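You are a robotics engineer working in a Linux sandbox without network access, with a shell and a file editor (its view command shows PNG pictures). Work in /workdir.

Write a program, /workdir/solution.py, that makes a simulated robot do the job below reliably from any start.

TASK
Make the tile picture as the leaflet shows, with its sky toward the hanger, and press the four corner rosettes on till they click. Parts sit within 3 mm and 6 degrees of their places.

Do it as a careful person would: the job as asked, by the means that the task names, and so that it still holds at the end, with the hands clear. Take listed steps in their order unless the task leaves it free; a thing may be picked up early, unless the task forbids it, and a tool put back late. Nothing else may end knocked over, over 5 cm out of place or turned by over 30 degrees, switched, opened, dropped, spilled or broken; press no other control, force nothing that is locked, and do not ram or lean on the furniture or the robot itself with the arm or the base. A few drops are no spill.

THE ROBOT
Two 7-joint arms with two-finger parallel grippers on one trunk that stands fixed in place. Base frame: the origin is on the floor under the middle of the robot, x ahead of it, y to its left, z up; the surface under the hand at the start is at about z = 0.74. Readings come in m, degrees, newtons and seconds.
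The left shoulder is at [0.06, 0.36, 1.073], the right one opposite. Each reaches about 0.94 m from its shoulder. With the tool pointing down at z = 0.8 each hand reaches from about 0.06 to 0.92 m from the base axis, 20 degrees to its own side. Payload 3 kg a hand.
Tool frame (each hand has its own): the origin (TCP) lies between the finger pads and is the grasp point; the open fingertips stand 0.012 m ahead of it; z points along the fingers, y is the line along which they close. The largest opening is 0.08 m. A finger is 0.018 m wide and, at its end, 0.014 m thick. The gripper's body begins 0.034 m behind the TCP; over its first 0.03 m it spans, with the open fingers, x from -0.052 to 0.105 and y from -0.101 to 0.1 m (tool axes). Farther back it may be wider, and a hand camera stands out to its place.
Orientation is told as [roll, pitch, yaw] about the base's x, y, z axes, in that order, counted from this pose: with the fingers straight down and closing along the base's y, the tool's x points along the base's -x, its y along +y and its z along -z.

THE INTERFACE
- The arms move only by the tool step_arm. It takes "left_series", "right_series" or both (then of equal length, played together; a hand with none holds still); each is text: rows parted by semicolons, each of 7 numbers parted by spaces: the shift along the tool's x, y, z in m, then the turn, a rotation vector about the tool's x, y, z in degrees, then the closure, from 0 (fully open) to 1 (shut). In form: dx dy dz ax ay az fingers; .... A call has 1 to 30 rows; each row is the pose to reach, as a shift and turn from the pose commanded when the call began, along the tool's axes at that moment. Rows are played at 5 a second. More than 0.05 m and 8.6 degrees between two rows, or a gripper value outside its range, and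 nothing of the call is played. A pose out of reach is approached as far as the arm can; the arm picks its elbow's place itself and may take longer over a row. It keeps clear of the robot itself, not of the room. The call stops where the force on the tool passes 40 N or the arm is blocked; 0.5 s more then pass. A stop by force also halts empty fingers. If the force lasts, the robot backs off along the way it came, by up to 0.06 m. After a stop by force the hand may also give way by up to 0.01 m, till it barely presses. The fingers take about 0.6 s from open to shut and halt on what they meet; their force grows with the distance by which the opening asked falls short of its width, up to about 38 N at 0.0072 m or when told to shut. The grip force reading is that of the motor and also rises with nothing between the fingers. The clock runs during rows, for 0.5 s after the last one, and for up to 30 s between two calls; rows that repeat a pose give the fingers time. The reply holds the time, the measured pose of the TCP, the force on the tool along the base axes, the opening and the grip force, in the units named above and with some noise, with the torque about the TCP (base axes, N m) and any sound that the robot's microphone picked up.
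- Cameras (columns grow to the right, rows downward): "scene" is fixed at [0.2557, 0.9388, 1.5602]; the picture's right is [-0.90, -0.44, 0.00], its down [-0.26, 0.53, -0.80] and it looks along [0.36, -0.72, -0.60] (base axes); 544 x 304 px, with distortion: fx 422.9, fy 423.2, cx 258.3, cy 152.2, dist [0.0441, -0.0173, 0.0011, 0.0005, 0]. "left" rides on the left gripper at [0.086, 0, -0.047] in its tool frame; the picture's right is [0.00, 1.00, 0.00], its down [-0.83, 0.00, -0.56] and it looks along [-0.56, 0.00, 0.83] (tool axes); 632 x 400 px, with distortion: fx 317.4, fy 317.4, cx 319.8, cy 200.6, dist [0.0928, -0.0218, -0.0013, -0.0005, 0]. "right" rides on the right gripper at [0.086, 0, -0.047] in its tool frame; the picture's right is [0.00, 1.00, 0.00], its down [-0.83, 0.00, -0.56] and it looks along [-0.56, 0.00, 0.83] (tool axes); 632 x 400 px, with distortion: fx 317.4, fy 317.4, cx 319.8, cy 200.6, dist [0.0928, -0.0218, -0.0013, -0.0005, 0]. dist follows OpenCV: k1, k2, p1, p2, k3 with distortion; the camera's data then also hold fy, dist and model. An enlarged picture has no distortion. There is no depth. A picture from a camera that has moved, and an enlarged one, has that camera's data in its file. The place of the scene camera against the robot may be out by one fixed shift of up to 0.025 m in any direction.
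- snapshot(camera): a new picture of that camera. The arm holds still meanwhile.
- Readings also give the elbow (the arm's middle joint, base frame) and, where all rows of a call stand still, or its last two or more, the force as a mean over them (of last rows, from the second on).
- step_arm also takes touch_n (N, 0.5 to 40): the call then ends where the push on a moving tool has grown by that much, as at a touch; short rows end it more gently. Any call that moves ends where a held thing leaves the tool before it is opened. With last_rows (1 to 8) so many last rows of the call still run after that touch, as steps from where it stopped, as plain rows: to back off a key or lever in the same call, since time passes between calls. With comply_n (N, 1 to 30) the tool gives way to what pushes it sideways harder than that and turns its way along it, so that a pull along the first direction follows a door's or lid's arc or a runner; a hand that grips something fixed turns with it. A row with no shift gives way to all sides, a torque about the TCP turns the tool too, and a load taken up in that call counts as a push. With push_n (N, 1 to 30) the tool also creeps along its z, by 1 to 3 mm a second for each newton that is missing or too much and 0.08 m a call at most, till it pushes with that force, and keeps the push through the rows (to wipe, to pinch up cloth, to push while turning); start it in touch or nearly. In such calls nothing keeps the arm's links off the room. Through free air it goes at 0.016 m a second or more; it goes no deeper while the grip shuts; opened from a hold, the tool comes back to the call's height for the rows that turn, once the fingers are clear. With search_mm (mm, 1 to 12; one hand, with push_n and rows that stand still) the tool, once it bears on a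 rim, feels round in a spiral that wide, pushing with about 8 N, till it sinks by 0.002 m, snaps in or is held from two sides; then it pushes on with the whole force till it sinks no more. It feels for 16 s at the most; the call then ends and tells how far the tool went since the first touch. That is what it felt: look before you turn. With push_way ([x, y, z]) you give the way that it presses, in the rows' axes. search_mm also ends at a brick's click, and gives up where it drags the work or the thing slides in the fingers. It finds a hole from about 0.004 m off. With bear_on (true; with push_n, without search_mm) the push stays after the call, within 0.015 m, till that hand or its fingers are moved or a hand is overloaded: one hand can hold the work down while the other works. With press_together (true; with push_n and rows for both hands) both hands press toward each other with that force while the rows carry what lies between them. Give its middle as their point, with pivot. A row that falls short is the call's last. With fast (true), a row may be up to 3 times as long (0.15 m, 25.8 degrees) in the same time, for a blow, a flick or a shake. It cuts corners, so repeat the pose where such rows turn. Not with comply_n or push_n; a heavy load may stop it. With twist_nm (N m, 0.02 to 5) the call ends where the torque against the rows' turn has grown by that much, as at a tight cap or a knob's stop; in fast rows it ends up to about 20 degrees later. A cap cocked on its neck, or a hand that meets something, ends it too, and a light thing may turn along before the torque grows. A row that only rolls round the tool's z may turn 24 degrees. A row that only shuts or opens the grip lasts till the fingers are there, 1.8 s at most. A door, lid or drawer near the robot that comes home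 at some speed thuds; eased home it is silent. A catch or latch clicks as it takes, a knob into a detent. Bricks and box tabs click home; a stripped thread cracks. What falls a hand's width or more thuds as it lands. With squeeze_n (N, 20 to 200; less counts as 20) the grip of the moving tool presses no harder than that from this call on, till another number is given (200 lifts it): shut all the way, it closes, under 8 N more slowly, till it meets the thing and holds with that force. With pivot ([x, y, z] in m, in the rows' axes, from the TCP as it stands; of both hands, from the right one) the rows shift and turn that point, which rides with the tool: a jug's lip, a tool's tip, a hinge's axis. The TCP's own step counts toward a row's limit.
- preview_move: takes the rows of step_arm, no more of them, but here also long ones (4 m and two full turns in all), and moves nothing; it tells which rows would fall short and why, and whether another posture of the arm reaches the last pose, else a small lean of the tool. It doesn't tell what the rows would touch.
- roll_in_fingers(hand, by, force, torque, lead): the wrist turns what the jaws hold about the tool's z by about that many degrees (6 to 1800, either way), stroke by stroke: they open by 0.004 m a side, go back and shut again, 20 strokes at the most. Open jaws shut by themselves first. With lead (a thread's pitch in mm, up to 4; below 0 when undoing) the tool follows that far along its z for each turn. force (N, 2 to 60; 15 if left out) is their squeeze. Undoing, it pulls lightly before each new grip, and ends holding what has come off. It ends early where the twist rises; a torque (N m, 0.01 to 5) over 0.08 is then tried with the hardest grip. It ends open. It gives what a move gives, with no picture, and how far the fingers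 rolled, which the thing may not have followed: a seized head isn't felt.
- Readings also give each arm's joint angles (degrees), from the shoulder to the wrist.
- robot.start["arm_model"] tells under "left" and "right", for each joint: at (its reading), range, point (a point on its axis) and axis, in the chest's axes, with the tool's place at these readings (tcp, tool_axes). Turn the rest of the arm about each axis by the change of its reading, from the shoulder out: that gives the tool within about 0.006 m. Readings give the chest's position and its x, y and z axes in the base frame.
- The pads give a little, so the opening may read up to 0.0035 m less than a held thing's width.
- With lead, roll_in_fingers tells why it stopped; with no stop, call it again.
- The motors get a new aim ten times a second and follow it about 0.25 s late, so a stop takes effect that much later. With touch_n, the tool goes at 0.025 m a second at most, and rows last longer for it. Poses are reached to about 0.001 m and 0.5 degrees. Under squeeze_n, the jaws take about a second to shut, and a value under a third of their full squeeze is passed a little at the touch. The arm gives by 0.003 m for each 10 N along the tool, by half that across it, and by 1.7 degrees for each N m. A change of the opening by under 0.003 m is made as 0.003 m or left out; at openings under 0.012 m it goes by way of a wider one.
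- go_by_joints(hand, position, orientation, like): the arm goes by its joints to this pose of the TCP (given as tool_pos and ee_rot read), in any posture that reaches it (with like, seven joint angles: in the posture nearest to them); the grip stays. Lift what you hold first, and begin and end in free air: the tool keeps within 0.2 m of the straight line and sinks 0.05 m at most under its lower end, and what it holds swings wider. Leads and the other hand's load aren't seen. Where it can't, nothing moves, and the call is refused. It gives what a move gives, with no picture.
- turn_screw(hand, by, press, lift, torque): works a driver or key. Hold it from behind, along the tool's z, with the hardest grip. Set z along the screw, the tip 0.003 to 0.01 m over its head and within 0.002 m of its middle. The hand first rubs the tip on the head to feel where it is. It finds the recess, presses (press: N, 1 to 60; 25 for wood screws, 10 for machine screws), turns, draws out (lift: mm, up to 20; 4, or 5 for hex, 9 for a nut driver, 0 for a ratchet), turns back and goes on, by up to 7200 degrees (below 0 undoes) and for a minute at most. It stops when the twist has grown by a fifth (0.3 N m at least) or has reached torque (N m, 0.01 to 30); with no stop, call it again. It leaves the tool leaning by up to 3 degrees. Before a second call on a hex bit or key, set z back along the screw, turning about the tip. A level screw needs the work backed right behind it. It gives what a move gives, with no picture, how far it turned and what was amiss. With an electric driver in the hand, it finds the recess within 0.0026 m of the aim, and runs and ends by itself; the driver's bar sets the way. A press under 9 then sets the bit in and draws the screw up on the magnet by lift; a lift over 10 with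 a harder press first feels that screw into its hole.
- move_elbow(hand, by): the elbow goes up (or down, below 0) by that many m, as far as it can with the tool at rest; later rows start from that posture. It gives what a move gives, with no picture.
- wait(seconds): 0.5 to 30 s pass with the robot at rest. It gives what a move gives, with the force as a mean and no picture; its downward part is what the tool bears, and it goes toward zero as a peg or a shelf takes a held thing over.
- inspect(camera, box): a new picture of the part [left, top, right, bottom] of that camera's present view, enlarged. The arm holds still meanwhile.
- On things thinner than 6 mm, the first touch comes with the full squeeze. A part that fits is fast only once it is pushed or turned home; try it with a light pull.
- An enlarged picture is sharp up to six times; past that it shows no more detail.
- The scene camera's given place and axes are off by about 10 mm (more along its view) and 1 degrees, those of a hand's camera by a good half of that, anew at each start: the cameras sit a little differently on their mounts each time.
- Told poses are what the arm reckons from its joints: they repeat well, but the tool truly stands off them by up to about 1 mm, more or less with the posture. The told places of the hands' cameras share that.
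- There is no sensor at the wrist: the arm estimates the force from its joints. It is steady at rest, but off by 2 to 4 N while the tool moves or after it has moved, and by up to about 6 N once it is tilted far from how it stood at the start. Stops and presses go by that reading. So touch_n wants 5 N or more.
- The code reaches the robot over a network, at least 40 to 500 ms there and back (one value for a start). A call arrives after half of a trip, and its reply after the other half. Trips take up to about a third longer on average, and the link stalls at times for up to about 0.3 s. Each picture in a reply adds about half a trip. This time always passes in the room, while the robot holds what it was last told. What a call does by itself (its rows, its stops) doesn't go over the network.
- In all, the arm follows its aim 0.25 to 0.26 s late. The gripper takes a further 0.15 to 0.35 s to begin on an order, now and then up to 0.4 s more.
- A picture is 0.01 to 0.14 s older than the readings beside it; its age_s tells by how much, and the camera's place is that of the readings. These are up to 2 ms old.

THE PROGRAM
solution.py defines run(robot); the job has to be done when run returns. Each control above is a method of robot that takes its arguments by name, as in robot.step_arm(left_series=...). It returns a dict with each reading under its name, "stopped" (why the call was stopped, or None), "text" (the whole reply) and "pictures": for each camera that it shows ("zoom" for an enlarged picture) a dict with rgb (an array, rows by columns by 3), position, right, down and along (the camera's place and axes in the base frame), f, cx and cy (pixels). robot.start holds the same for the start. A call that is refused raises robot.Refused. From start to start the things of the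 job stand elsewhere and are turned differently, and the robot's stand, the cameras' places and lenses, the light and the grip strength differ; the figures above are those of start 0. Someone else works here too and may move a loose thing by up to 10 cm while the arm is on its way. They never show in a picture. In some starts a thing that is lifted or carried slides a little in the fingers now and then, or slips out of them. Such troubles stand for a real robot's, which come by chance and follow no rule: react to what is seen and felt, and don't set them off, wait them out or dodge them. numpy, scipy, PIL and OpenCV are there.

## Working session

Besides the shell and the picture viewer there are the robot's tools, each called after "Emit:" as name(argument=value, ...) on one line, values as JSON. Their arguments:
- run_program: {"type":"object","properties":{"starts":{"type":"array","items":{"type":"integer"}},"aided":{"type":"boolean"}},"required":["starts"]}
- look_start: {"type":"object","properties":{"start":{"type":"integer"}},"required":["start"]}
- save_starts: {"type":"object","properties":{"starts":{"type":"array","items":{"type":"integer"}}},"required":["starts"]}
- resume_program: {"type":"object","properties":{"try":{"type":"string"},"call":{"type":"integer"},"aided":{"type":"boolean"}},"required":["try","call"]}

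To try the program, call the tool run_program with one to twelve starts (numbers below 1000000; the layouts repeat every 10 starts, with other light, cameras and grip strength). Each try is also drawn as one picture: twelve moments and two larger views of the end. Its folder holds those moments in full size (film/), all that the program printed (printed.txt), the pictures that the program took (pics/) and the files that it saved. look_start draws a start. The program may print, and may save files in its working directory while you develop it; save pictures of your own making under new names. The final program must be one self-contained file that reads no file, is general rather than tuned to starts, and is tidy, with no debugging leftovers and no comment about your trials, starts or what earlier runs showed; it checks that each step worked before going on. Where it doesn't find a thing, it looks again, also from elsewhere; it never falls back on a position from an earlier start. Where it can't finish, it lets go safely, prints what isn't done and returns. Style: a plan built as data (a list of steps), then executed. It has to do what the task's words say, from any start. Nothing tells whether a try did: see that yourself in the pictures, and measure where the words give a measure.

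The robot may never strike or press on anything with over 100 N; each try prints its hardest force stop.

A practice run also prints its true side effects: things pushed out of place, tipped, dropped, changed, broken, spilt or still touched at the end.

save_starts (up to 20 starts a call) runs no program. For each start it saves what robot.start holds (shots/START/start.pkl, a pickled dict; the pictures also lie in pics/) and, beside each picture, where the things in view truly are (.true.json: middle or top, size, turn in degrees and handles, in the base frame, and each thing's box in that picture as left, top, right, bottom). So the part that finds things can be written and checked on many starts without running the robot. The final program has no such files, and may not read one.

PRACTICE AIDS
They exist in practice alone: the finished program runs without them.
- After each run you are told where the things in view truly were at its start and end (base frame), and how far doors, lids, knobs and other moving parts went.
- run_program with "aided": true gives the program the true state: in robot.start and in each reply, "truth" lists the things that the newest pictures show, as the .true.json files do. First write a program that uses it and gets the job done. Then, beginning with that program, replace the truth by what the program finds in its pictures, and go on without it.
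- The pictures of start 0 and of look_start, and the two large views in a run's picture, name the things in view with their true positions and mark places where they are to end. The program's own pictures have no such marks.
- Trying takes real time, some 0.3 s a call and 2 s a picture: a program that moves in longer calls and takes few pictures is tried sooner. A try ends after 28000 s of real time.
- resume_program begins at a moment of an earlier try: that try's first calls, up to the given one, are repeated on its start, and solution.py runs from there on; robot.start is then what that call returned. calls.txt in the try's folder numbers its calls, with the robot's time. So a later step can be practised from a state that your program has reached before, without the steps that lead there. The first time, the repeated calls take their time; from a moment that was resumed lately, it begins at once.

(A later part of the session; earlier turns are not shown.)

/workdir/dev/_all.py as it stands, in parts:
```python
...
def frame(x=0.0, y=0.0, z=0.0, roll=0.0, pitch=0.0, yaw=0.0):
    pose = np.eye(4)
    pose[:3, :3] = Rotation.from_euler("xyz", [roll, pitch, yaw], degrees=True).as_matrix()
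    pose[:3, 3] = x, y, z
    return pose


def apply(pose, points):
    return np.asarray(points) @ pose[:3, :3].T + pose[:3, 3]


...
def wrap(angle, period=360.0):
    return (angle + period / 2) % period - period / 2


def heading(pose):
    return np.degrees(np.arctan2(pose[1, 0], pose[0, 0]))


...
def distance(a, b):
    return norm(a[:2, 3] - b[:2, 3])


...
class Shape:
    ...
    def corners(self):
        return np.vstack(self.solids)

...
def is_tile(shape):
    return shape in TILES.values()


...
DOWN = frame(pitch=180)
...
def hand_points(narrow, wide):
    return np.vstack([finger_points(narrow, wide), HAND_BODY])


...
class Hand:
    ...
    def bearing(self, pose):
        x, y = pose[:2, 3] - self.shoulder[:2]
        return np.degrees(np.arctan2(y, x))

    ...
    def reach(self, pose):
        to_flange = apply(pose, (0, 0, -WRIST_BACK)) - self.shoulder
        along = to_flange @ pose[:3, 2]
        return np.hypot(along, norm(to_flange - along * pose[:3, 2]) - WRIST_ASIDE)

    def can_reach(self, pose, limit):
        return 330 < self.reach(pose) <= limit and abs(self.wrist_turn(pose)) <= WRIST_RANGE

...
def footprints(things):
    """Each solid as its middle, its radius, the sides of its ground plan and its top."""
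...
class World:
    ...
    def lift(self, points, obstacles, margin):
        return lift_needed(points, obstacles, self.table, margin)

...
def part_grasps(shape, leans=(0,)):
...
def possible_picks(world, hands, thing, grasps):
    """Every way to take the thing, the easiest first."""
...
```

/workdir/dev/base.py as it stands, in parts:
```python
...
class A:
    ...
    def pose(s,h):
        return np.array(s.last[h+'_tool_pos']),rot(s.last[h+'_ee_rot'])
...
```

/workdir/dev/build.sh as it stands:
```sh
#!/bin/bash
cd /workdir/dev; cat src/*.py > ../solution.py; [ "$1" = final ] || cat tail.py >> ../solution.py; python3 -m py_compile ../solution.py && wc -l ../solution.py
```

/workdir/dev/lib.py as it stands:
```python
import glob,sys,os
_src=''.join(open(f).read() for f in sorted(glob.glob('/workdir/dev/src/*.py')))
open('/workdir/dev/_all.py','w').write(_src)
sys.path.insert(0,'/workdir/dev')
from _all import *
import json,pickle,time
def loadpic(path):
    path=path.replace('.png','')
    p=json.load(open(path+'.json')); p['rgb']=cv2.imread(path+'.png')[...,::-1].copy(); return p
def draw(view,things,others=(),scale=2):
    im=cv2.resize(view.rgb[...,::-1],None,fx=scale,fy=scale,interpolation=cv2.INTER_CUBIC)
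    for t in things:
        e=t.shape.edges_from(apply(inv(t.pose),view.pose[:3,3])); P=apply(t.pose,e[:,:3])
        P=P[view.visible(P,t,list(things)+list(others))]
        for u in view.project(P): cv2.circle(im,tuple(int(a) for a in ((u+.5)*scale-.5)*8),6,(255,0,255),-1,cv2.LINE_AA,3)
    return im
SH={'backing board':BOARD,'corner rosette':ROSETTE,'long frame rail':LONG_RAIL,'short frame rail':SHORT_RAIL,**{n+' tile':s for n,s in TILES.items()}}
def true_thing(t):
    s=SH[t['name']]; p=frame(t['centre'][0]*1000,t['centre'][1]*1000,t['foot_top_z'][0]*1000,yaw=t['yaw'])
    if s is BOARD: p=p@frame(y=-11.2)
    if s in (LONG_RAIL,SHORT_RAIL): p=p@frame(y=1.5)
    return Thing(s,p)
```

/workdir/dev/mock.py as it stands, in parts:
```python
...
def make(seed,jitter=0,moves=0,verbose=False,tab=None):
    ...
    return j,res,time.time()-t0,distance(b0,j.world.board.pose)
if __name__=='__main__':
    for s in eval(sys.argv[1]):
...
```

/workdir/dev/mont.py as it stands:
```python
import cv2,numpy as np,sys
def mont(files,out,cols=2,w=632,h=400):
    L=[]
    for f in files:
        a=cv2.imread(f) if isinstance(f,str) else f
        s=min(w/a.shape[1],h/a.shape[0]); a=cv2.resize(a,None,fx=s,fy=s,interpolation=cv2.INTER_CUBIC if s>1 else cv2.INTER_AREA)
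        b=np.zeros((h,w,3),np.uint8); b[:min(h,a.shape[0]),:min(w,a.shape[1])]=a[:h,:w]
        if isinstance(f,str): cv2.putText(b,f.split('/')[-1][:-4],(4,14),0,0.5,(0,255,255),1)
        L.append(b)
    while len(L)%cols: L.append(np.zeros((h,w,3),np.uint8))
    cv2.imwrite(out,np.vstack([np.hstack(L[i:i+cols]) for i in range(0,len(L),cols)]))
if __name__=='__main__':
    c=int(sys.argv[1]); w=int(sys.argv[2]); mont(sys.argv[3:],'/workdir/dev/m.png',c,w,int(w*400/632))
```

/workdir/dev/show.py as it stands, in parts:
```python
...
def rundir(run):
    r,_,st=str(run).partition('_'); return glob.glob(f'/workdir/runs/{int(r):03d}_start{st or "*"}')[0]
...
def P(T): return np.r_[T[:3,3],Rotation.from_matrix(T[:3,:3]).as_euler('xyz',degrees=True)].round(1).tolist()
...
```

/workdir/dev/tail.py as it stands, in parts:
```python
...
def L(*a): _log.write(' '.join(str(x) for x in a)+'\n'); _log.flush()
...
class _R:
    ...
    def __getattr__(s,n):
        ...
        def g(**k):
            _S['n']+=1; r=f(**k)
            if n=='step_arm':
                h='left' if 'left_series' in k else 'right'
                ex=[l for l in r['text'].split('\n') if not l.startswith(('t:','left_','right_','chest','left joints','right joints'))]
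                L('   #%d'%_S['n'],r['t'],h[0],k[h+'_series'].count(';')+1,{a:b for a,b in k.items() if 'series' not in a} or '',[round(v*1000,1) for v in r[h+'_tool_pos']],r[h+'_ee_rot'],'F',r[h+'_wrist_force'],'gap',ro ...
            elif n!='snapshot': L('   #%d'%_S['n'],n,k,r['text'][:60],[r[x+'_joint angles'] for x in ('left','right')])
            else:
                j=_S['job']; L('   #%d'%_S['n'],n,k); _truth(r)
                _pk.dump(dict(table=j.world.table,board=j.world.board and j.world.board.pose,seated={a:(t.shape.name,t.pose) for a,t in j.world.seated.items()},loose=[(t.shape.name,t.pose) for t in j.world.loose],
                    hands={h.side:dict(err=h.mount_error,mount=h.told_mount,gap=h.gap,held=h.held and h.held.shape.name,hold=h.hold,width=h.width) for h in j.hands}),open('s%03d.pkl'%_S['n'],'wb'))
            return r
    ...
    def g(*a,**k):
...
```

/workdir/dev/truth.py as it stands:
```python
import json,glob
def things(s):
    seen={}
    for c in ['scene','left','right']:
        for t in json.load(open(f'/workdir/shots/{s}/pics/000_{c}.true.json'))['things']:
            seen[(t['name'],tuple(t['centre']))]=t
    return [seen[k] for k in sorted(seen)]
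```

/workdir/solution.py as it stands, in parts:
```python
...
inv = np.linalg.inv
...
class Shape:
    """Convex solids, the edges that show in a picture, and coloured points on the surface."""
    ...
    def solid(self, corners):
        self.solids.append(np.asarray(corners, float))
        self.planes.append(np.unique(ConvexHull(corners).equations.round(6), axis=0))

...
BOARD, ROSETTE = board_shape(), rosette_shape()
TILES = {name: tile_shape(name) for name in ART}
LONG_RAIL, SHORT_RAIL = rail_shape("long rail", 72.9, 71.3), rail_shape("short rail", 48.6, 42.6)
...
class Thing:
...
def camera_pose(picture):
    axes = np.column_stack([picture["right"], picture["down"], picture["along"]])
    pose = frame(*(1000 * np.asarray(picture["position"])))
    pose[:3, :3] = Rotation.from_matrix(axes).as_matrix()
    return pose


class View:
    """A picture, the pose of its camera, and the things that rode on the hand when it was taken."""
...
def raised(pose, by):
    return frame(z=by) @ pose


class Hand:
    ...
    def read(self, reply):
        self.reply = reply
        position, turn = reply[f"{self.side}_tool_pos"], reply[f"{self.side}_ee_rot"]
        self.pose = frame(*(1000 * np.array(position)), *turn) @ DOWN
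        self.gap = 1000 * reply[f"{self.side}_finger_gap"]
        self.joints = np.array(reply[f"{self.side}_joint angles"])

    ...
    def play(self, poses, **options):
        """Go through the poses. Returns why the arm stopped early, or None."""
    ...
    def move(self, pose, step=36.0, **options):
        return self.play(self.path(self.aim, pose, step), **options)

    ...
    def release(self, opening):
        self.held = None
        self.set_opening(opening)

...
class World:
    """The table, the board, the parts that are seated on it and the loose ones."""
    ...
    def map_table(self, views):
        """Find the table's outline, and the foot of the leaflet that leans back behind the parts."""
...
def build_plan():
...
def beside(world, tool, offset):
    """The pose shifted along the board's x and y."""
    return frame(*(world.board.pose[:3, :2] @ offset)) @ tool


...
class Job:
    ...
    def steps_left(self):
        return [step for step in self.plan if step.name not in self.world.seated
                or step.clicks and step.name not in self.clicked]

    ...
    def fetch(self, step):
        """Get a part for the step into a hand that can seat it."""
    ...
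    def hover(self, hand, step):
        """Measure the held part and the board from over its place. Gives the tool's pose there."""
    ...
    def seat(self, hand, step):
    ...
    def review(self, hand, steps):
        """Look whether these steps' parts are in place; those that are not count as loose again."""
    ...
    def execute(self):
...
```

```bash
cd /workdir/runs/010_start2; n=$(grep -n '======== top left rosette' log.txt | head -1 | cut -d: -f1); tail -n +$n log.txt | grep -v take_stock | cut -c1-330 | head -50
```

```text
> advance ======== top left rosette
> take rosette
   #253 551.1 r 13  [631.1, 101.8, 826.0] [0.1, -0.1, 51.6] F [1.2, -1.1, -1.5] gap 46.2 J [29, 51, 12, 78, -12, 51, -6] 
   #254 snapshot {'camera': 'right'}
< confirm rosette True [0.78, 0.82] [631.0, 101.8, 740.1, -0.0, -0.1, 82.2]
   #255 553.4 r 4  [630.4, 101.5, 788.1] [0.1, 0.1, 52.1] F [0.8, -0.3, 0.2] gap 46.2 J [30, 55, 12, 77, -12, 49, -6] 
   #256 555.6 r 8 {'touch_n': 10} [631.0, 101.7, 772.3] [0.1, 0.0, 52.1] F [0.8, -0.3, -1.3] gap 46.2 J [30, 57, 11, 76, -13, 48, -6] 
   #257 557.3 r 3  [631.1, 101.6, 772.0] [0.1, 0.0, 52.1] F [0.8, -0.2, -1.4] gap 27.5 J [30, 57, 11, 76, -13, 48, -6] 
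< take ('rosette', 'right', [-0.1, 0.0, 31.9, -0.0, 0.0, -30.0], 27.5) 0.6s
> seat right
   #258 561.7 r 18  [788.3, -114.0, 811.7] [-0.1, -0.4, 71.9] F [0.4, -0.2, -0.5] gap 27.5 J [10, 60, 13, 63, -14, 56, -47] 
   #259 snapshot {'camera': 'right'}
  TRUTH {'name': 'corner rosette', 'centre': [0.789, -0.114, 0.796], 'yaw': -168.0, 'tilt': 0, 'foot_top_z': [0.78, 0.811]}
< measure_hold ([-0.99, 0.17, 0.7, -0.01, -0.01, 0.13], 0.77) 0.1s
< confirm board True [0.77, 0.0] [747.7, -206.8, 740.6, 0.1, -0.1, -78.0]
   #260 563.7 r 3  [789.4, -111.1, 808.1] [-0.2, 0.2, 72.4] F [-0.1, -0.6, -2.9] gap 27.5 J [10, 61, 13, 62, -14, 57, -47] 
   #261 566.0 r 7 {'touch_n': 9} [790.1, -111.3, 798.1] [-0.2, 0.1, 72.4] F [0.0, -1.1, -1.2] gap 27.5 J [10, 62, 13, 61, -14, 57, -47] 
   #262 567.7 r 5  [787.7, -114.5, 798.3] [-0.2, 0.1, 72.4] F [-0.4, 0.0, -1.8] gap 27.5 J [10, 61, 13, 63, -14, 56, -47] 
   #263 569.4 r 5 {'touch_n': 9} [787.4, -114.3, 792.4] [-0.1, 0.0, 71.9] F [0.7, 0.9, -2.1] gap 27.5 J [10, 62, 13, 63, -14, 56, -47] 
   #264 572.5 r 12 {'push_n': 18} [788.4, -113.7, 784.6] [-0.2, 0.0, 71.9] F [-9.4, -2.9, 17.4] gap 27.5 J [10, 63, 13, 61, -14, 55, -47] ['heard: snap']
   #265 575.6 r 12 {'push_n': 30} [788.7, -113.5, 783.3] [-0.1, -0.1, 71.9] F [-11.6, -2.0, 29.7] gap 27.5 J [10, 64, 13, 61, -14, 55, -47] 
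   #266 578.1 r 3  [789.7, -113.8, 783.5] [-0.1, -0.1, 71.8] F [-0.4, 0.5, -0.7] gap 33.7 J [10, 64, 13, 61, -14, 55, -47] 
   #267 579.6 r 4  [788.1, -114.8, 794.9] [-0.1, -0.1, 71.8] F [-0.1, -1.1, -2.4] gap 33.7 J [10, 62, 13, 62, -14, 56, -47] 
   #268 582.4 r 10  [752.2, -195.1, 897.5] [0.1, 11.9, 72.0] F [2.8, 1.1, -1.1] gap 33.7 J [8, 44, 9, 77, -18, 66, -47] 
   #269 snapshot {'camera': 'right'}
  TRUTH {'name': 'corner rosette', 'centre': [0.79, -0.114, 0.769], 'yaw': -168.0, 'tilt': 0, 'foot_top_z': [0.753, 0.784]}
< confirm board True [0.83, 0.67] [748.3, -207.0, 739.9, -0.1, 0.0, -78.4]
< sits ('top left rosette', True, 0.91, [0.57, 0.57, -0.0], -0.2, 0.0) 0.0s
> advance ======== top left rosette
   #270 586.0 r 7  [789.0, -114.1, 809.8] [0.0, 0.2, 56.9] F [0.0, -0.1, -2.4] gap 0.0 J [11, 60, 10, 62, -11, 57, -33] 
   #271 588.7 r 10 {'touch_n': 8} [788.8, -114.0, 797.1] [0.0, 0.2, 56.9] F [-0.4, 0.8, 2.0] gap 0.0 J [12, 62, 10, 62, -11, 56, -33] 
   #272 591.8 r 12 {'push_n': 18} [790.2, -113.5, 796.6] [-0.2, 0.0, 56.9] F [-4.9, -2.5, 17.8] gap 0.0 J [12, 62, 10, 61, -11, 56, -33] 
   #273 595.0 r 12 {'push_n': 30} [791.2, -113.0, 796.7] [-0.4, -0.2, 56.9] F [-8.0, -3.1, 29.9] gap 0.0 J [12, 62, 10, 61, -11, 56, -33] 
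   #274 596.3 r 3  [789.1, -113.6, 807.4] [0.0, 0.3, 56.9] F [-0.7, -0.7, -2.9] gap 0.0 J [12, 61, 10, 62, -11, 57, -33] 
!! TROUBLE advance the top left rosette did not click
   #275 600.6 r 14  [694.3, -150.5, 1054.8] [0.3, 17.7, -0.1] F [1.6, -0.1, -2.3] gap 79.9 J [13, 35, 4, 67, 3, 94, 17] 
   #276 snapshot {'camera': 'right'}
   #277 603.8 r 11  [673.8, -419.8, 1054.0] [0.0, 17.8, -0.1] F [2.7, -0.2, -1.9] gap 79.9 J [-2, 24, -3, 84, 0, 88, -5] 
   #278 snapshot {'camera': 'right'}
   #279 606.3 r 7  [619.3, -531.0, 1029.4] [0.3, 0.2, -0.3] F [0.9, 0.1, -1.4] gap 79.9 J [-9, 8, -7, 113, 1, 58, -17] 
   #280 609.8 l 14  [695.1, 150.8, 1052.6] [0.0, 17.9, -0.2] F [-1.8, 0.8, -0.2] gap 79.9 J [20, 36, -5, 66, 7, 94, 14] 
   #281 snapshot {'camera': 'left'}
   #282 613.0 l 11  [675.2, 421.2, 1053.4] [-0.1, 17.9, -0.2] F [-0.7, -0.3, 0.8] gap 79.9 J [4, 25, -12, 84, 3, 88, -8] 
   #283 snapshot {'camera': 'left'}
< confirm board True [0.82, 0.64] [748.2, -207.3, 739.8, -0.1, -0.2, -78.8]
> advance ======== top left rosette
   #284 618.5 l 7  [619.7, 529.8, 1030.4] [0.2, 0.3, -0.1] F [1.2, -0.1, 1.3] gap 79.9 J [-1, 9, -16, 113, 2, 58, -18] 
   #285 622.7 r 17  [789.0, -114.4, 808.9] [0.0, 0.1, 56.1] F [0.0, 0.0, -1.5] gap 0.0 J [13, 60, 8, 63, -9, 57, -33] 
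   #286 625.2 r 9 {'touch_n': 8} [790.1, -113.9, 797.0] [0.0, 0.0, 56.1] F [-0.7, -1.2, 2.4] gap 0.0 J [13, 62, 8, 61, -9, 56, -33] 
   #287 628.2 r 12 {'push_n': 18} [790.9, -113.5, 796.6] [-0.2, -0.3, 56.1] F [-5.9, -3.0, 18.6] gap 0.0 J [13, 62, 8, 61, -9, 56, -33] 
```

View /workdir/runs/010_start0/film.png

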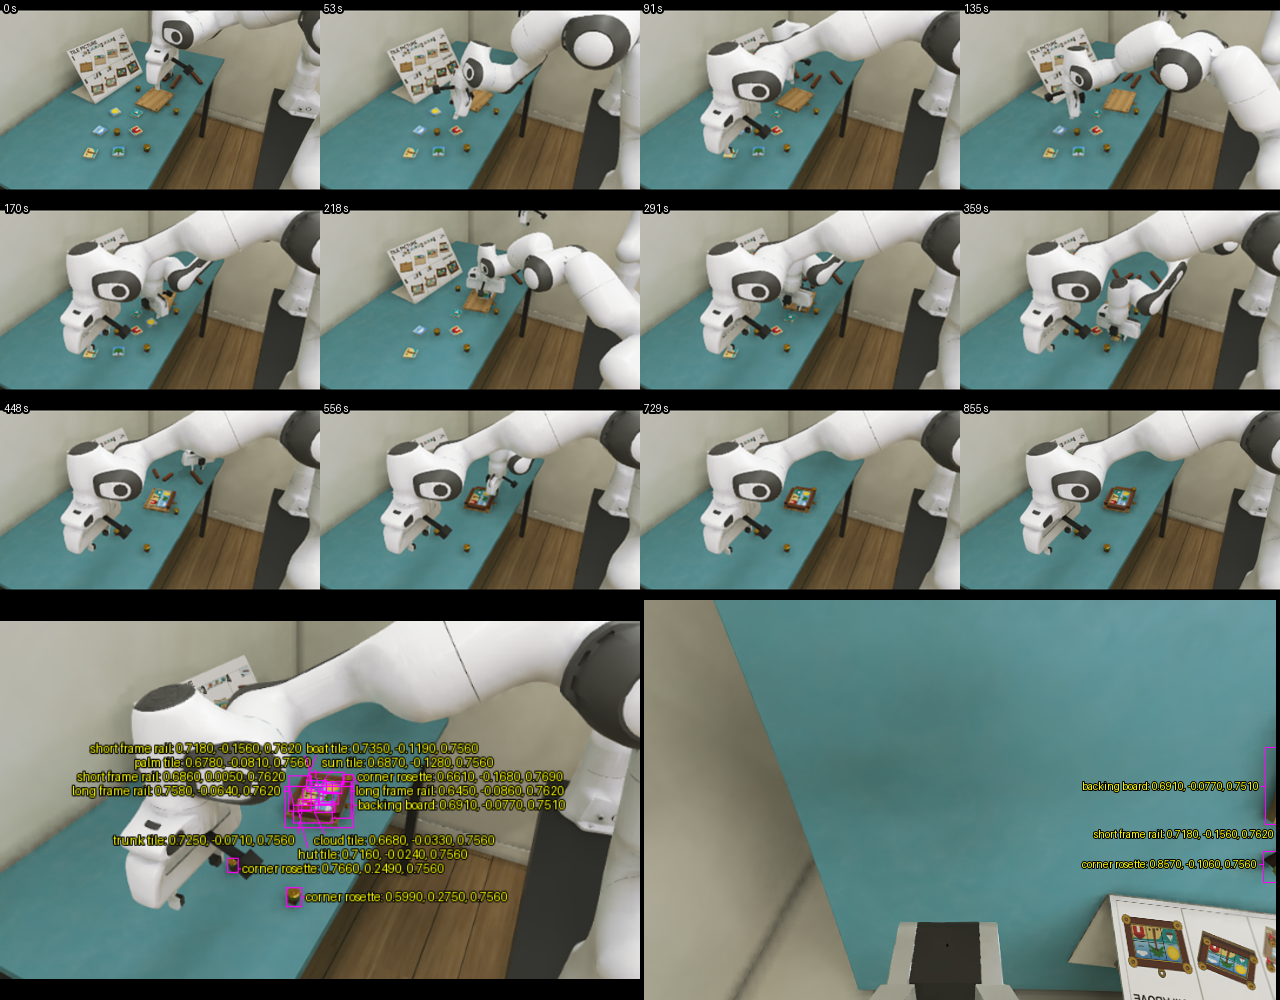

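```bash
cd /workdir/runs/010_start0; n=$(grep -n '======== top left rosette' log.txt | head -1 | cut -d: -f1); tail -n +$n log.txt | grep -v take_stock | cut -c1-250 | head -48 | grep -v TRUTH; cd ../010_start2; echo;  n=$(grep -n '======== right rail' log.txt | head -1 | cut -d: -f1); tail -n +$n log.txt | grep -v take_stock | cut -c1-200 | head -50; grep -h -o "heard.*" ../010_start*/log.txt | sort | uniq -c
```

```text
> advance ======== top left rosette
> take rosette
   #242 544.8 r 17  [582.6, -12.3, 828.1] [0.3, 0.2, 113.0] F [-1.2, -0.2, 0.1] gap 46.4 J [10, 36, 23, 108, -22, 39, -65] 
   #243 snapshot {'camera': 'right'}
< confirm rosette True [0.82, 0.62] [583.1, -12.3, 740.6, -0.0, -0.1, 112.4]
   #244 547.1 r 4  [583.4, -11.7, 789.2] [-0.2, 0.1, 112.5] F [-1.5, -0.5, -1.2] gap 46.4 J [12, 40, 21, 107, -24, 36, -63] 
   #245 549.5 r 8 {'touch_n': 10} [583.2, -12.3, 772.4] [-0.1, -0.3, 112.5] F [-0.8, -1.0, -0.3] gap 46.4 J [12, 42, 21, 107, -24, 34, -63] 
   #246 551.4 r 3  [583.2, -12.3, 772.5] [-0.1, -0.3, 112.5] F [-0.8, -1.1, -0.3] gap 27.3 J [12, 42, 21, 107, -24, 34, -63] 
< take ('rosette', 'right', [0.1, 0.0, 31.9, 0.0, -0.0, 0.0], 27.3) 0.6s
> seat right
   #247 556.3 r 20  [624.9, -101.9, 814.4] [-0.3, -0.2, 2.2] F [-0.2, -0.9, -2.0] gap 27.3 J [23, 34, 1, 110, -1, 35, 23] 
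   #248 560.2 r 16  [656.3, -168.0, 811.8] [0.0, 0.0, -79.5] F [-0.2, 0.4, -1.8] gap 27.3 J [32, 36, -14, 109, 14, 36, 88] 
   #249 snapshot {'camera': 'right'}
< measure_hold ([-1.12, -0.23, 0.49, 0.05, -0.02, -2.03], 0.84) 0.1s
< confirm board True [0.89, 0.0] [699.3, -75.6, 740.2, -0.1, 0.1, 100.3]
   #250 562.4 r 3  [653.9, -169.1, 807.0] [0.1, 0.0, -81.9] F [0.1, -0.1, -0.8] gap 27.3 J [32, 36, -14, 109, 15, 35, 89] 
   #251 564.5 r 7 {'touch_n': 9} [654.1, -169.9, 798.2] [0.0, 0.0, -81.9] F [0.2, 1.5, -0.9] gap 27.3 J [32, 37, -14, 109, 15, 34, 89] 
   #252 566.3 r 5  [656.8, -166.8, 797.8] [0.0, 0.0, -81.9] F [-0.1, 0.1, 0.0] gap 27.3 J [32, 38, -14, 108, 15, 35, 89] 
   #253 568.0 r 5 {'touch_n': 9} [656.9, -166.7, 794.4] [0.0, 0.0, -81.9] F [-2.3, -0.1, 3.9] gap 27.3 J [32, 38, -14, 108, 15, 35, 89] 
   #254 569.4 r 3  [656.4, -166.2, 813.9] [0.0, 0.0, -81.9] F [-1.0, 1.5, -1.0] gap 27.3 J [32, 36, -15, 109, 14, 36, 90] 
!! TROUBLE seat the top left rosette did not go down into its place
   #255 573.7 r 18  [694.2, -149.5, 1054.6] [-0.1, 17.9, 0.0] F [-0.5, -0.2, -1.5] gap 27.3 J [17, 35, 0, 66, 5, 94, 16] 
   #256 snapshot {'camera': 'right'}
   #257 577.1 r 11  [675.4, -419.2, 1054.6] [-0.1, 17.9, 0.0] F [-1.4, 0.0, 0.0] gap 27.3 J [1, 25, -7, 84, 1, 88, -6] 
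   #258 snapshot {'camera': 'right'}
   #259 579.6 r 7  [620.7, -530.1, 1029.5] [0.2, 0.2, 0.4] F [-0.2, -0.6, -1.6] gap 27.3 J [-5, 9, -11, 113, 2, 57, -18] 
   #260 583.2 l 14  [696.1, 151.2, 1053.8] [0.0, 18.0, 0.0] F [1.4, -0.2, 0.2] gap 80.0 J [30, 38, -21, 65, 16, 96, 10] 
   #261 snapshot {'camera': 'left'}
   #262 586.5 l 11  [675.4, 421.3, 1054.8] [-0.1, 18.0, 0.0] F [1.3, 2.1, 0.3] gap 80.0 J [18, 27, -30, 83, 10, 89, -12] 
   #263 snapshot {'camera': 'left'}
< confirm board True [0.85, 0.61] [698.9, -76.5, 741.2, -0.1, -0.3, 100.2]
> advance ======== top left rosette
> seat right
   #264 592.2 l 7  [619.2, 529.5, 1030.2] [0.1, 0.0, -0.2] F [0.5, 0.5, 0.1] gap 80.0 J [16, 10, -34, 113, 6, 57, -21] 
   #265 596.5 r 18  [657.0, -168.6, 812.8] [0.3, 0.2, -81.4] F [0.6, -0.4, -1.4] gap 27.3 J [26, 35, -8, 109, 9, 35, 93] 
   #266 snapshot {'camera': 'right'}
< measure_hold ([-1.08, -0.09, 0.46, 0.02, -0.03, -3.19], 0.86) 0.1s
< confirm board True [0.9, 0.0] [699.4, -75.5, 740.1, -0.1, 0.1, 100.3]
   #267 598.5 r 3  [654.5, -169.3, 807.0] [0.2, 0.3, -83.1] F [0.9, 0.4, -0.8] gap 27.3 J [26, 35, -8, 110, 9, 34, 94] 
   #268 600.7 r 7 {'touch_n': 9} [655.1, -169.6, 797.9] [0.2, 0.2, -83.1] F [0.8, -0.6, 0.1] gap 27.3 J [26, 36, -8, 109, 9, 33, 94] 
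   #269 602.5 r 5  [656.4, -165.9, 797.5] [0.2, 0.2, -83.1] F [-0.4, 0.2, 0.1] gap 27.3 J [26, 37, -8, 109, 9, 34, 94] 
   #270 604.2 r 5 {'touch_n': 9} [656.6, -166.3, 792.3] [0.3, -0.3, -83.0] F [-1.1, -0.5, 0.2] gap 27.3 J [27, 37, -9, 108, 9, 33, 95] 
   #271 607.4 r 12 {'push_n': 18} [657.3, -166.0, 786.2] [0.3, -0.3, -83.1] F [-9.4, -3.8, 18.9] gap 27.3 J [26, 38, -8, 108, 9, 33, 95] 
   #272 610.5 r 12 {'push_n': 30} [657.1, -166.0, 783.4] [0.6, -0.2, -83.1] F [-14.4, -4.6, 29.5] gap 27.3 J [26, 39, -8, 108, 9, 32, 94] ['heard: snap']

> advance ======== right rail
> take short rail
   #221 487.5 r 16  [714.7, -626.6, 815.6] [0.0, 0.1, -26.5] F [0.6, 0.2, -1.1] gap 41.5 J [-17, 46, -5, 87, 5, 46, 1] 
   #222 snapshot {'camera': 'right'}
< confirm short rail True [0.88, 0.92] [714.6, -627.5, 739.9, -0.1, -0.1, 153.6]
   #223 489.6 r 4  [716.0, -626.3, 774.0] [0.0, 0.1, -26.5] F [-0.6, 0.7, 0.0] gap 41.5 J [-17, 51, -5, 85, 6, 43, 1] 
   #224 491.8 r 7 {'touch_n': 10} [715.1, -626.0, 761.1] [0.0, 0.1, -26.5] F [1.9, -0.9, -0.2] gap 41.5 J [-17, 52, -5, 85, 6, 42, 0] 
   #225 493.4 r 3  [715.1, -626.0, 761.2] [0.0, 0.1, -26.5] F [1.9, -0.8, -0.3] gap 22.4 J [-17, 52, -5, 85, 6, 42, 0] 
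< take ('short rail', 'right', [0.3, -1.5, 21.3, 0.0, -0.0, 180.0], 22.4) 0.5s
> seat right
   #226 498.2 r 20  [765.1, -286.5, 801.6] [-0.1, -0.3, 12.3] F [-0.7, 0.5, -0.5] gap 22.4 J [2, 48, 3, 87, -3, 44, -4] 
   #227 snapshot {'camera': 'right'}
  TRUTH {'name': 'short frame rail', 'centre': [0.765, -0.286, 0.789], 'yaw': -168.0, 'tilt': 0, 'foot_top_z': [0.78, 0.799]}
< measure_hold ([-0.33, 0.16, 0.64, -0.04, -0.01, 0.03], 0.81) 0.1s
< confirm board True [0.88, 0.55] [748.3, -206.7, 740.1, -0.2, -0.1, -77.9]
   #228 500.4 r 3  [765.1, -286.8, 789.2] [0.1, 0.2, 12.3] F [0.6, -0.9, -2.3] gap 22.4 J [2, 49, 3, 86, -3, 44, -4] 
   #229 502.5 r 7 {'touch_n': 9} [765.1, -287.0, 781.3] [0.1, 0.3, 12.3] F [0.9, -1.3, 3.0] gap 22.4 J [2, 50, 3, 85, -3, 44, -4] 
   #230 503.8 r 3  [765.1, -287.0, 781.3] [0.1, 0.3, 12.3] F [0.9, -1.3, 2.9] gap 22.4 J [2, 50, 3, 85, -3, 44, -4] 
   #231 505.4 r 5 {'touch_n': 9} [766.1, -286.7, 777.3] [0.1, 0.3, 12.3] F [0.8, -1.1, 5.6] gap 22.4 J [3, 51, 3, 85, -3, 44, -4] 
   #232 506.8 r 3  [764.7, -286.5, 796.7] [0.1, 0.2, 12.3] F [-0.9, -1.3, -2.3] gap 22.4 J [2, 48, 3, 86, -3, 45, -4] 
!! TROUBLE seat the right rail did not go down into its place
   #233 510.3 r 14  [694.2, -148.9, 1053.6] [-0.2, 17.9, -0.3] F [2.1, 0.7, -2.0] gap 22.4 J [12, 36, 6, 66, 1, 94, 18] 
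   #234 snapshot {'camera': 'right'}
  TRUTH {'name': 'short frame rail', 'centre': [0.691, -0.149, 1.042], 'yaw': 180.0, 'tilt': 22, 'foot_top_z': [1.015, 1.068]}
   #235 513.5 r 11  [674.7, -419.1, 1054.0] [-0.1, 17.8, -0.3] F [2.0, 0.7, -1.8] gap 22.4 J [-3, 24, -1, 84, -1, 88, -4] 
   #236 snapshot {'camera': 'right'}
  TRUTH {'name': 'short frame rail', 'centre': [0.671, -0.419, 1.043], 'yaw': 180.0, 'tilt': 22, 'foot_top_z': [1.016, 1.069]}
   #237 515.9 r 7  [619.7, -530.1, 1030.0] [-0.1, -0.2, 0.1] F [1.9, 1.0, -2.1] gap 22.4 J [-11, 8, -5, 114, 1, 57, -17] 
   #238 519.5 l 14  [695.2, 150.6, 1052.7] [-0.1, 17.9, 0.0] F [-1.5, 2.1, 1.2] gap 79.9 J [23, 36, -10, 66, 10, 94, 13] 
   #239 snapshot {'camera': 'left'}
  TRUTH {'name': 'short frame rail', 'centre': [0.62, -0.53, 1.018], 'yaw': -180.0, 'tilt': 4, 'foot_top_z': [1.006, 1.031]}
   #240 522.7 l 11  [675.7, 420.7, 1054.2] [-0.2, 17.9, 0.0] F [0.4, -0.6, -1.0] gap 79.9 J [8, 25, -16, 83, 4, 89, -9] 
   #241 snapshot {'camera': 'left'}
< confirm board True [0.81, 0.54] [747.7, -207.5, 739.6, -0.1, -0.1, -78.3]
> advance ======== right rail
> seat right
   #242 529.4 l 7  [620.4, 530.7, 1030.2] [0.2, -0.1, -0.3] F [1.2, -1.3, 0.4] gap 79.9 J [3, 9, -21, 113, 3, 57, -19] 
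   #243 533.5 r 17  [763.9, -287.5, 801.4] [-0.1, -0.1, 11.5] F [0.1, -2.5, -1.4] gap 22.4 J [4, 48, 1, 87, -2, 44, -4] 
   #244 snapshot {'camera': 'right'}
< measure_hold ([-0.99, 0.11, 0.13, -0.11, 3.48, 0.29], 0.78) 0.1s
< confirm board True [0.85, 0.55] [748.1, -206.7, 740.0, -0.2, -0.1, -78.2]
   #245 535.8 r 3  [763.4, -288.0, 788.1] [-0.2, -2.9, 12.1] F [0.2, -1.6, -0.6] gap 22.4 J [4, 48, 2, 89, -2, 38, -4] 
   #246 537.8 r 7 {'touch_n': 9} [764.0, -287.2, 779.2] [-0.4, -3.4, 12.1] F [0.4, -1.3, -1.7] gap 22.4 J [4, 49, 1, 89, -2, 37, -4] 
   #247 539.1 r 3  [764.1, -286.3, 779.2] [-0.4, -3.4, 12.1] F [0.6, -1.5, -1.9] gap 22.4 J [4, 49, 1, 89, -2, 37, -4] 
   #248 540.8 r 5 {'touch_n': 9} [763.7, -286.3, 774.4] [-0.4, -3.4, 12.1] F [-0.7, -0.3, 0.1] gap 22.4 J [4, 49, 1, 89, -2, 37, -4] 
   #249 542.3 r 3  [763.8, -286.2, 774.0] [-0.3, -3.4, 12.1] F [0.7, -0.7, 1.3] gap 28.6 J [4, 50, 2, 89, -2, 37, -4] 
   #250 543.8 r 4  [763.5, -286.5, 803.6] [-0.4, -3.4, 12.1] F [1.6, -0.9, -3.4] gap 28.6 J [4, 46, 2, 90, -2, 39, -4] 
   #251 545.9 r 7  [759.9, -203.7, 896.5] [0.1, 12.0, 12.3] F [1.7, -0.7, -2.1] gap 28.6 J [10, 49, 3, 67, -2, 75, 1] 
   #252 snapshot {'camera': 'right'}
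  TRUTH {'name': 'short frame rail', 'centre': [0.765, -0.286, 0.762], 'yaw': -168.0, 'tilt': 0, 'foot_top_z': [0.753, 0.771]}
      2 heard: snap']
```

```bash
cd /workdir/dev; export OMP_NUM_THREADS=1 OPENBLAS_NUM_THREADS=1; cat > far.py <<'E'
from mock import *
for s in range(10):
    j=make(s); w=j.world; out=[]
    for t in w.things:
        h=min(j.hands,key=lambda h:distance(t.pose,frame(*h.shoulder))); d=distance(t.pose,frame(*h.shoulder))
        if d>812:
            gr=part_grasps(t.shape,(0,8,15,22,28,33,37))
            pk=possible_picks(w,j.hands,t,gr); 
            best=min(hh.reach(t.pose@g.pose) for g in gr for hh in j.hands)
            near=min((distance(t.pose,o.pose),o.shape.name) for o in w.things if o is not t)
            out.append(f"{t.shape.name}@{t.pose[0,3]:.0f},{t.pose[1,3]:.0f} d{d:.0f} off{wrap(heading(t.pose)-h.bearing(t.pose),90 if is_tile(t.shape) else 180):.0f} best{best:.0f} picks{len(pk)} near{near[0]:.0f}")
    print(s,'leaflet',P(w.leaflet[0].pose) if w.leaflet else None); [print('    ',o) for o in out]
E
python3 far.py; sed -n 1,12p ../runs/010_start2/calls.txt | cut -c1-200
```

```text
0 leaflet [971.9, -135.6, 740.0, 0.0, 0.0, -7.9]
     rosette@857,-106 d836 off39 best667 picks14 near133
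     sun tile@865,121 d840 off-8 best661 picks28 near112
1 leaflet [941.1, -45.5, 740.0, 0.0, 0.0, -2.8]
     rosette@903,257 d849 off-26 best679 picks8 near156
     short rail@900,-447 d845 off18 best657 picks0 near229
     sun tile@869,105 d848 off-34 best683 picks0 near92
2 leaflet [960.6, 22.9, 740.0, 0.0, 0.0, 1.4]
     hut tile@835,43 d837 off24 best665 picks34 near82
3 leaflet [940.0, -0.0, 740.0, 0.0, 0.0, 0.0]
     palm tile@872,238 d821 off-27 best652 picks22 near115
4 leaflet [991.9, 20.2, 740.0, 0.0, 0.0, 1.2]
     rosette@890,-103 d869 off36 best697 picks5 near166
     rosette@913,142 d880 off80 best709 picks3 near78
5 leaflet [959.9, -140.5, 740.0, 0.0, 0.0, -8.3]
     rosette@851,45 d852 off-44 best683 picks10 near83
     sun tile@932,336 d873 off-2 best692 picks10 near139
6 leaflet [960.0, 73.8, 740.0, 0.0, 0.0, 4.4]
     cloud tile@852,65 d845 off5 best666 picks24 near107
     rosette@896,385 d836 off32 best666 picks9 near129
7 leaflet [969.9, 84.3, 740.0, 0.0, 0.0, 5.0]
     rosette@903,210 d856 off54 best685 picks7 near103
8 leaflet [928.4, -76.1, 740.0, 0.0, 0.0, -4.7]
     rosette@864,13 d876 off19 best705 picks4 near154
     rosette@928,425 d871 off58 best699 picks5 near94
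     palm tile@893,338 d833 off-25 best662 picks0 near94
9 leaflet [860.9, -27.5, 740.0, 0.0, 0.0, -1.8]
1 2.9 s step_arm
2 5.8 s step_arm
3 6.0 s snapshot
4 9.0 s step_arm
5 9.2 s snapshot
6 11.4 s step_arm
7 14.9 s step_arm
8 15.1 s snapshot
9 18.1 s step_arm
10 18.3 s snapshot
11 53.1 s step_arm
12 55.6 s step_arm
```

```bash
cd /workdir/dev; export OMP_NUM_THREADS=1 OPENBLAS_NUM_THREADS=1; cat > far2.py <<'E'
from mock import *
def plan_img(w,extra=()):
    im=np.full((560,1300,3),255,np.uint8)
    f=lambda p:np.c_[650-p[:,1],1000-p[:,0]].round().astype(np.int32)
    for t in w.leaflet+w.things:
        for s in t.shape.solids: cv2.polylines(im,[cv2.convexHull(f(apply(t.pose,s)))],True,(0,0,0) if t not in w.leaflet else (200,200,200))
        cv2.putText(im,t.shape.name[:4],tuple(f(t.pose[None,:3,3])[0].tolist()),0,0.45,(0,0,255))
    for sy in(360,-360): cv2.circle(im,(650-sy,1000-60),800,(0,160,0))
    return im
if __name__=='__main__':
  ims=[]
  for s,name in((1,'sun tile'),(1,'short rail'),(8,'palm tile')):
    j=make(s); w=j.world
    t=max([t for t in w.loose if t.shape.name==name],key=lambda t:t.pose[0,3])
    print(s,name,P(t.pose),np.round(w.leaflet[0].shape.corners.min(0)),np.round(w.leaflet[0].shape.corners.max(0)))
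    for g in part_grasps(t.shape,(0,8,15,22,28,33,37)):
        for h in j.hands:
            p=t.pose@g.pose
            if h.can_reach(p,714) and g.pose[2,3]<40:
                pts=apply(p,hand_points(g.width+2,g.width+6))
                b=[(o.shape.name,round(w.lift(pts,footprints([o]),.8),1)) for o in w.things+w.leaflet if o is not t and w.lift(pts,footprints([o]),.8)>-1]
                if len(b)>5: b='table %.1f'%w.lift(pts,[],0)
                print('  ',h.side,P(g.pose@DOWN),round(h.reach(p)),b)
  for s in (1,8,4,9): ims.append(plan_img(make(s).world))
  mont(ims,'m.png',2,900,388)
E
python3 far2.py | awk 'NR%2==1 || /tile \[|rail \[/' | cut -c1-150 | head -60
```

```text
1 sun tile [869.0, 105.0, 740.0, 0.0, 0.0, -141.0] [   0. -268.    0.] [260. 194. 295.]
1 short rail [900.3, -447.5, 740.0, 0.0, 0.0, -168.0] [   0. -268.    0.] [260. 194. 295.]
8 palm tile [893.0, 338.0, 740.0, 0.0, 0.0, -117.0] [   0. -123.    0.] [260. 347. 295.]
```

View /workdir/dev/m.png

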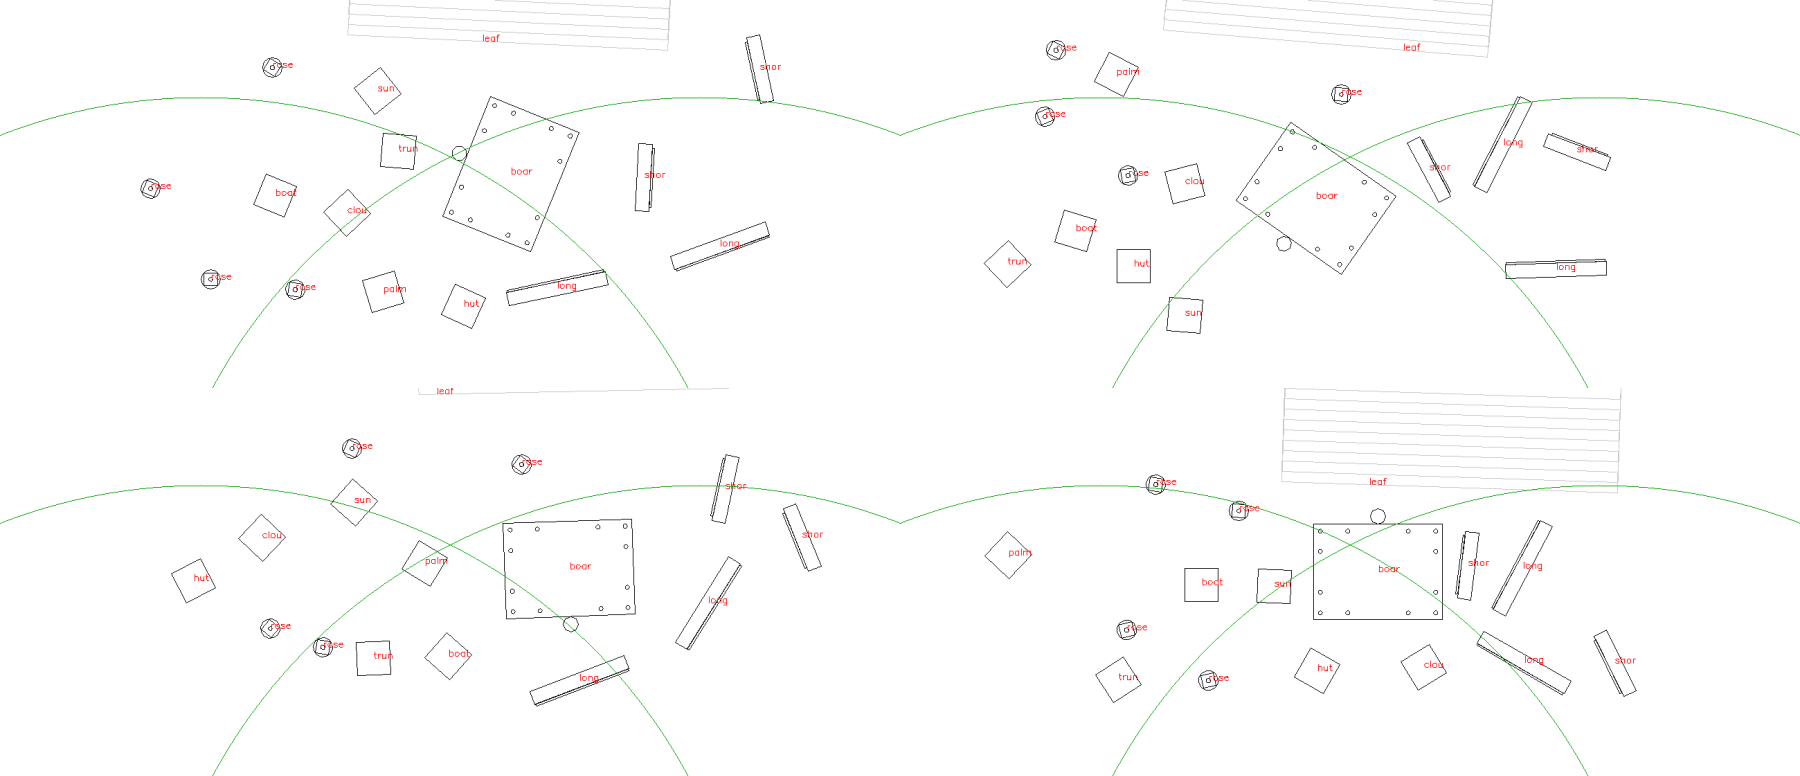

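```bash
cd /workdir/dev; export OMP_NUM_THREADS=1 OPENBLAS_NUM_THREADS=1
cat > mkresume.py <<'E'
# usage: mkresume.py RUN_START CALL [test.py]  -> solution.py that restores the job state saved at that snapshot call
from show import *
import base64
run,n=sys.argv[1],int(sys.argv[2]); d=rundir(run); start=int(d.split('start')[-1])
s=pickle.load(open(f'{d}/s{n:03d}.pkl','rb'))
st=pickle.load(open(f'../shots/{start%30}/start.pkl','rb'))
if 'sides' not in s:
    w=World(); w.map_table([View(st['pictures'][h],camera_pose(st['pictures'][h])) for h in('left','right')])
    s['sides']=w.table_sides; s['leaflet']=[(t.pose,t.shape.solids) for t in w.leaflet]; s['clicked']=set()
st=dict(s.get('start') or st); st['pictures']={k:{a:b for a,b in p.items() if a!='rgb'} for k,p in st['pictures'].items()}
s['start']=st; s['n']=n
os.system('./build.sh')
open('../solution.py','a').write(f'''
import base64
_RES=_pk.loads(base64.b64decode({base64.b64encode(pickle.dumps(s))!r}))
def restore(robot):
    r=_R(robot); now=r.start; r.start=_RES['start']; j=Job(r,build_plan()); w=j.world; s=_RES; _S['n']=s['n']
    by={{x.name:x for x in [BOARD,ROSETTE,LONG_RAIL,SHORT_RAIL,*TILES.values()]}}
    w.table=s['table']; w.table_sides=s['sides']; w.board=Thing(BOARD,s['board'])
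    for p,so in s['leaflet']:
        sh=Shape('leaflet',0); [sh.solid(x) for x in so]; w.leaflet=[Thing(sh,p)]
    w.seated={{k:Thing(by[a],b) for k,(a,b) in s['seated'].items()}}; w.loose=[Thing(by[a],b) for a,b in s['loose']]; j.clicked=set(s['clicked'])
    for h in j.hands:
        q=s['hands'][h.side]; h.read(now); h.aim=h.pose; h.mount_error=q['err']; h.told_mount=q['mount']; h.closure=max(0,1-h.gap/80)
        if q['held']:
            h.hold,h.width,h.closure=q['hold'],q['width'],1.0; _S['hold0']=h.hold
            h.held=min([t for t in w.loose if t.shape.name==q['held']],key=lambda t:distance(t.pose,h.pose))
    j.calibrated=j.up_to_date=True
    return j
def test(j): j.execute()
def run(robot):
    try: test(restore(robot))
    except Exception: L(_tb.format_exc()); print(_tb.format_exc()[-600:])
'''+(open(sys.argv[3]).read() if len(sys.argv)>3 else ''))
E
python3 - <<'E'
s=open('/workdir/dev/tail.py').read()
s=s.replace("_pk.dump(dict(table=j.world.table,","_pk.dump(dict(sides=j.world.table_sides,leaflet=[(t.pose,t.shape.solids) for t in j.world.leaflet],clicked=j.clicked,start={**s.start,'truth':0,'pictures':{k:{a:b for a,b in p.items() if a!='rgb'} for k,p in s.start['pictures'].items()}},table=j.world.table,")
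open('/workdir/dev/tail.py','w').write(s)
E
cat > t_cap.py <<'E'
def probe(j,h,step,tool,top,bottom,offs):
    w=j.world
    for o in offs:
        at=beside(w,tool,o)
        h.move(raised(at,top)); st=h.move(raised(at,bottom),1.5,touch_n=5)
        rel=inv(w.board.pose@step.place)@h.pose@h.hold
        L('PROBE',step.name,o,'got',rel[:3,3].round(1).tolist(),'F',h.reply['right_wrist_force'],bool(st))
        h.move(raised(h.aim,top-rel[2,3]))
def test(j):
    w=j.world; h=j.holder; step=j.steps_left[0]
    tool=j.hover(h,step)
    probe(j,h,step,tool,11,4.5,[(0,0),(0.6,0),(1.4,0),(2.2,0),(3,0),(-0.8,0),(0.6,0.8),(0.6,1.6),(0.6,-0.8),(0.6,-1.6)])
    j.seat(h,step); j.review(h,[step])
    step=j.steps_left[0]; j.fetch(step); h=j.holder; tool=j.hover(h,step)
    probe(j,h,step,tool,13,6.5,[(0,0),(-1,0),(-2,0),(-3,0),(0,1),(0,2),(0,3),(1,-1)])
    tool=j.hover(h,step); at=beside(w,tool,(-3,1))
    h.move(raised(at,11.5)); h.play([h.aim]*12,push_n=30,search_mm=4); L(h.reply['text'])
    h.release(h.width+6); h.move(raised(h.aim,30)); part=min(w.loose,key=lambda t:distance(t.pose,h.pose)); w.loose.remove(part); part.pose=tool@h.hold; w.seated[step.name]=part; j.clicked.add(step.name)
    j.review(h,[step])
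    for opts in (dict(push_n=30,comply_n=3),dict(push_n=30,search_mm=3),dict(touch_n=32)):
        step=j.steps_left[0]; j.fetch(step); h=j.holder; tool=j.hover(h,step); at=beside(w,tool,step.enter)
        h.move(raised(at,22)); h.move(raised(at,11.5),2,touch_n=9); h.move(raised(tool,11.5))
        if 'touch_n' in opts: h.move(raised(tool,-9),1.5,**opts)
        else: h.play([h.aim]*15,**opts)
        L('OPTS',opts,h.reply['text'].split('\n')[-3:],h.reply['stopped'])
        h.release(h.width+6); h.move(raised(h.aim,30)); part=min(w.loose,key=lambda t:distance(t.pose,h.pose)); w.loose.remove(part); part.pose=tool@h.hold; w.seated[step.name]=part; j.clicked.add(step.name)
        j.review(h,[step])
E
python3 mkresume.py 10_2 227 t_cap.py; python3 -c "
import pickle; s=pickle.load(open('../shots/0/start.pkl','rb')); print(s['arm_model']['left']['range'],s['arm_model']['right']['range'])"
```

```text
[[-164.0, 164.0], [-99.0, 99.0], [-164.0, 164.0], [6.0, 174.0], [-164.0, 164.0], [-33.0, 179.0], [-209.0, 119.0]] [[-164.0, 164.0], [-99.0, 99.0], [-164.0, 164.0], [6.0, 174.0], [-164.0, 164.0], [-33.0, 179.0], [-209.0, 119.0]]
Traceback (most recent call last):
  File "/workdir/dev/mkresume.py", line 8, in <module>
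    w=World(); w.map_table([View(st['pictures'][h],camera_pose(st['pictures'][h])) for h in('left','right')])
               ~~~~~~~~~~~^^^^^^^^^^^^^^^^^^^^^^^^^^^^^^^^^^^^^^^^^^^^^^^^^^^^^^^^^^^^^^^^^^^^^^^^^^^^^^^^^^^
  File "/workdir/dev/_all.py", line 958, in map_table
    free = ~np.any([view.outline(t, 6) for t in view.riders + self.things], axis=0)[v, u]
            ~~~~~~~~~~~~~~~~~~~~~~~~~~~~~~~~~~~~~~~~~~~~~~~~~~~~~~~~~~~~~~~~~~~~~~~^^^^^^
IndexError: invalid index to scalar variable.
```

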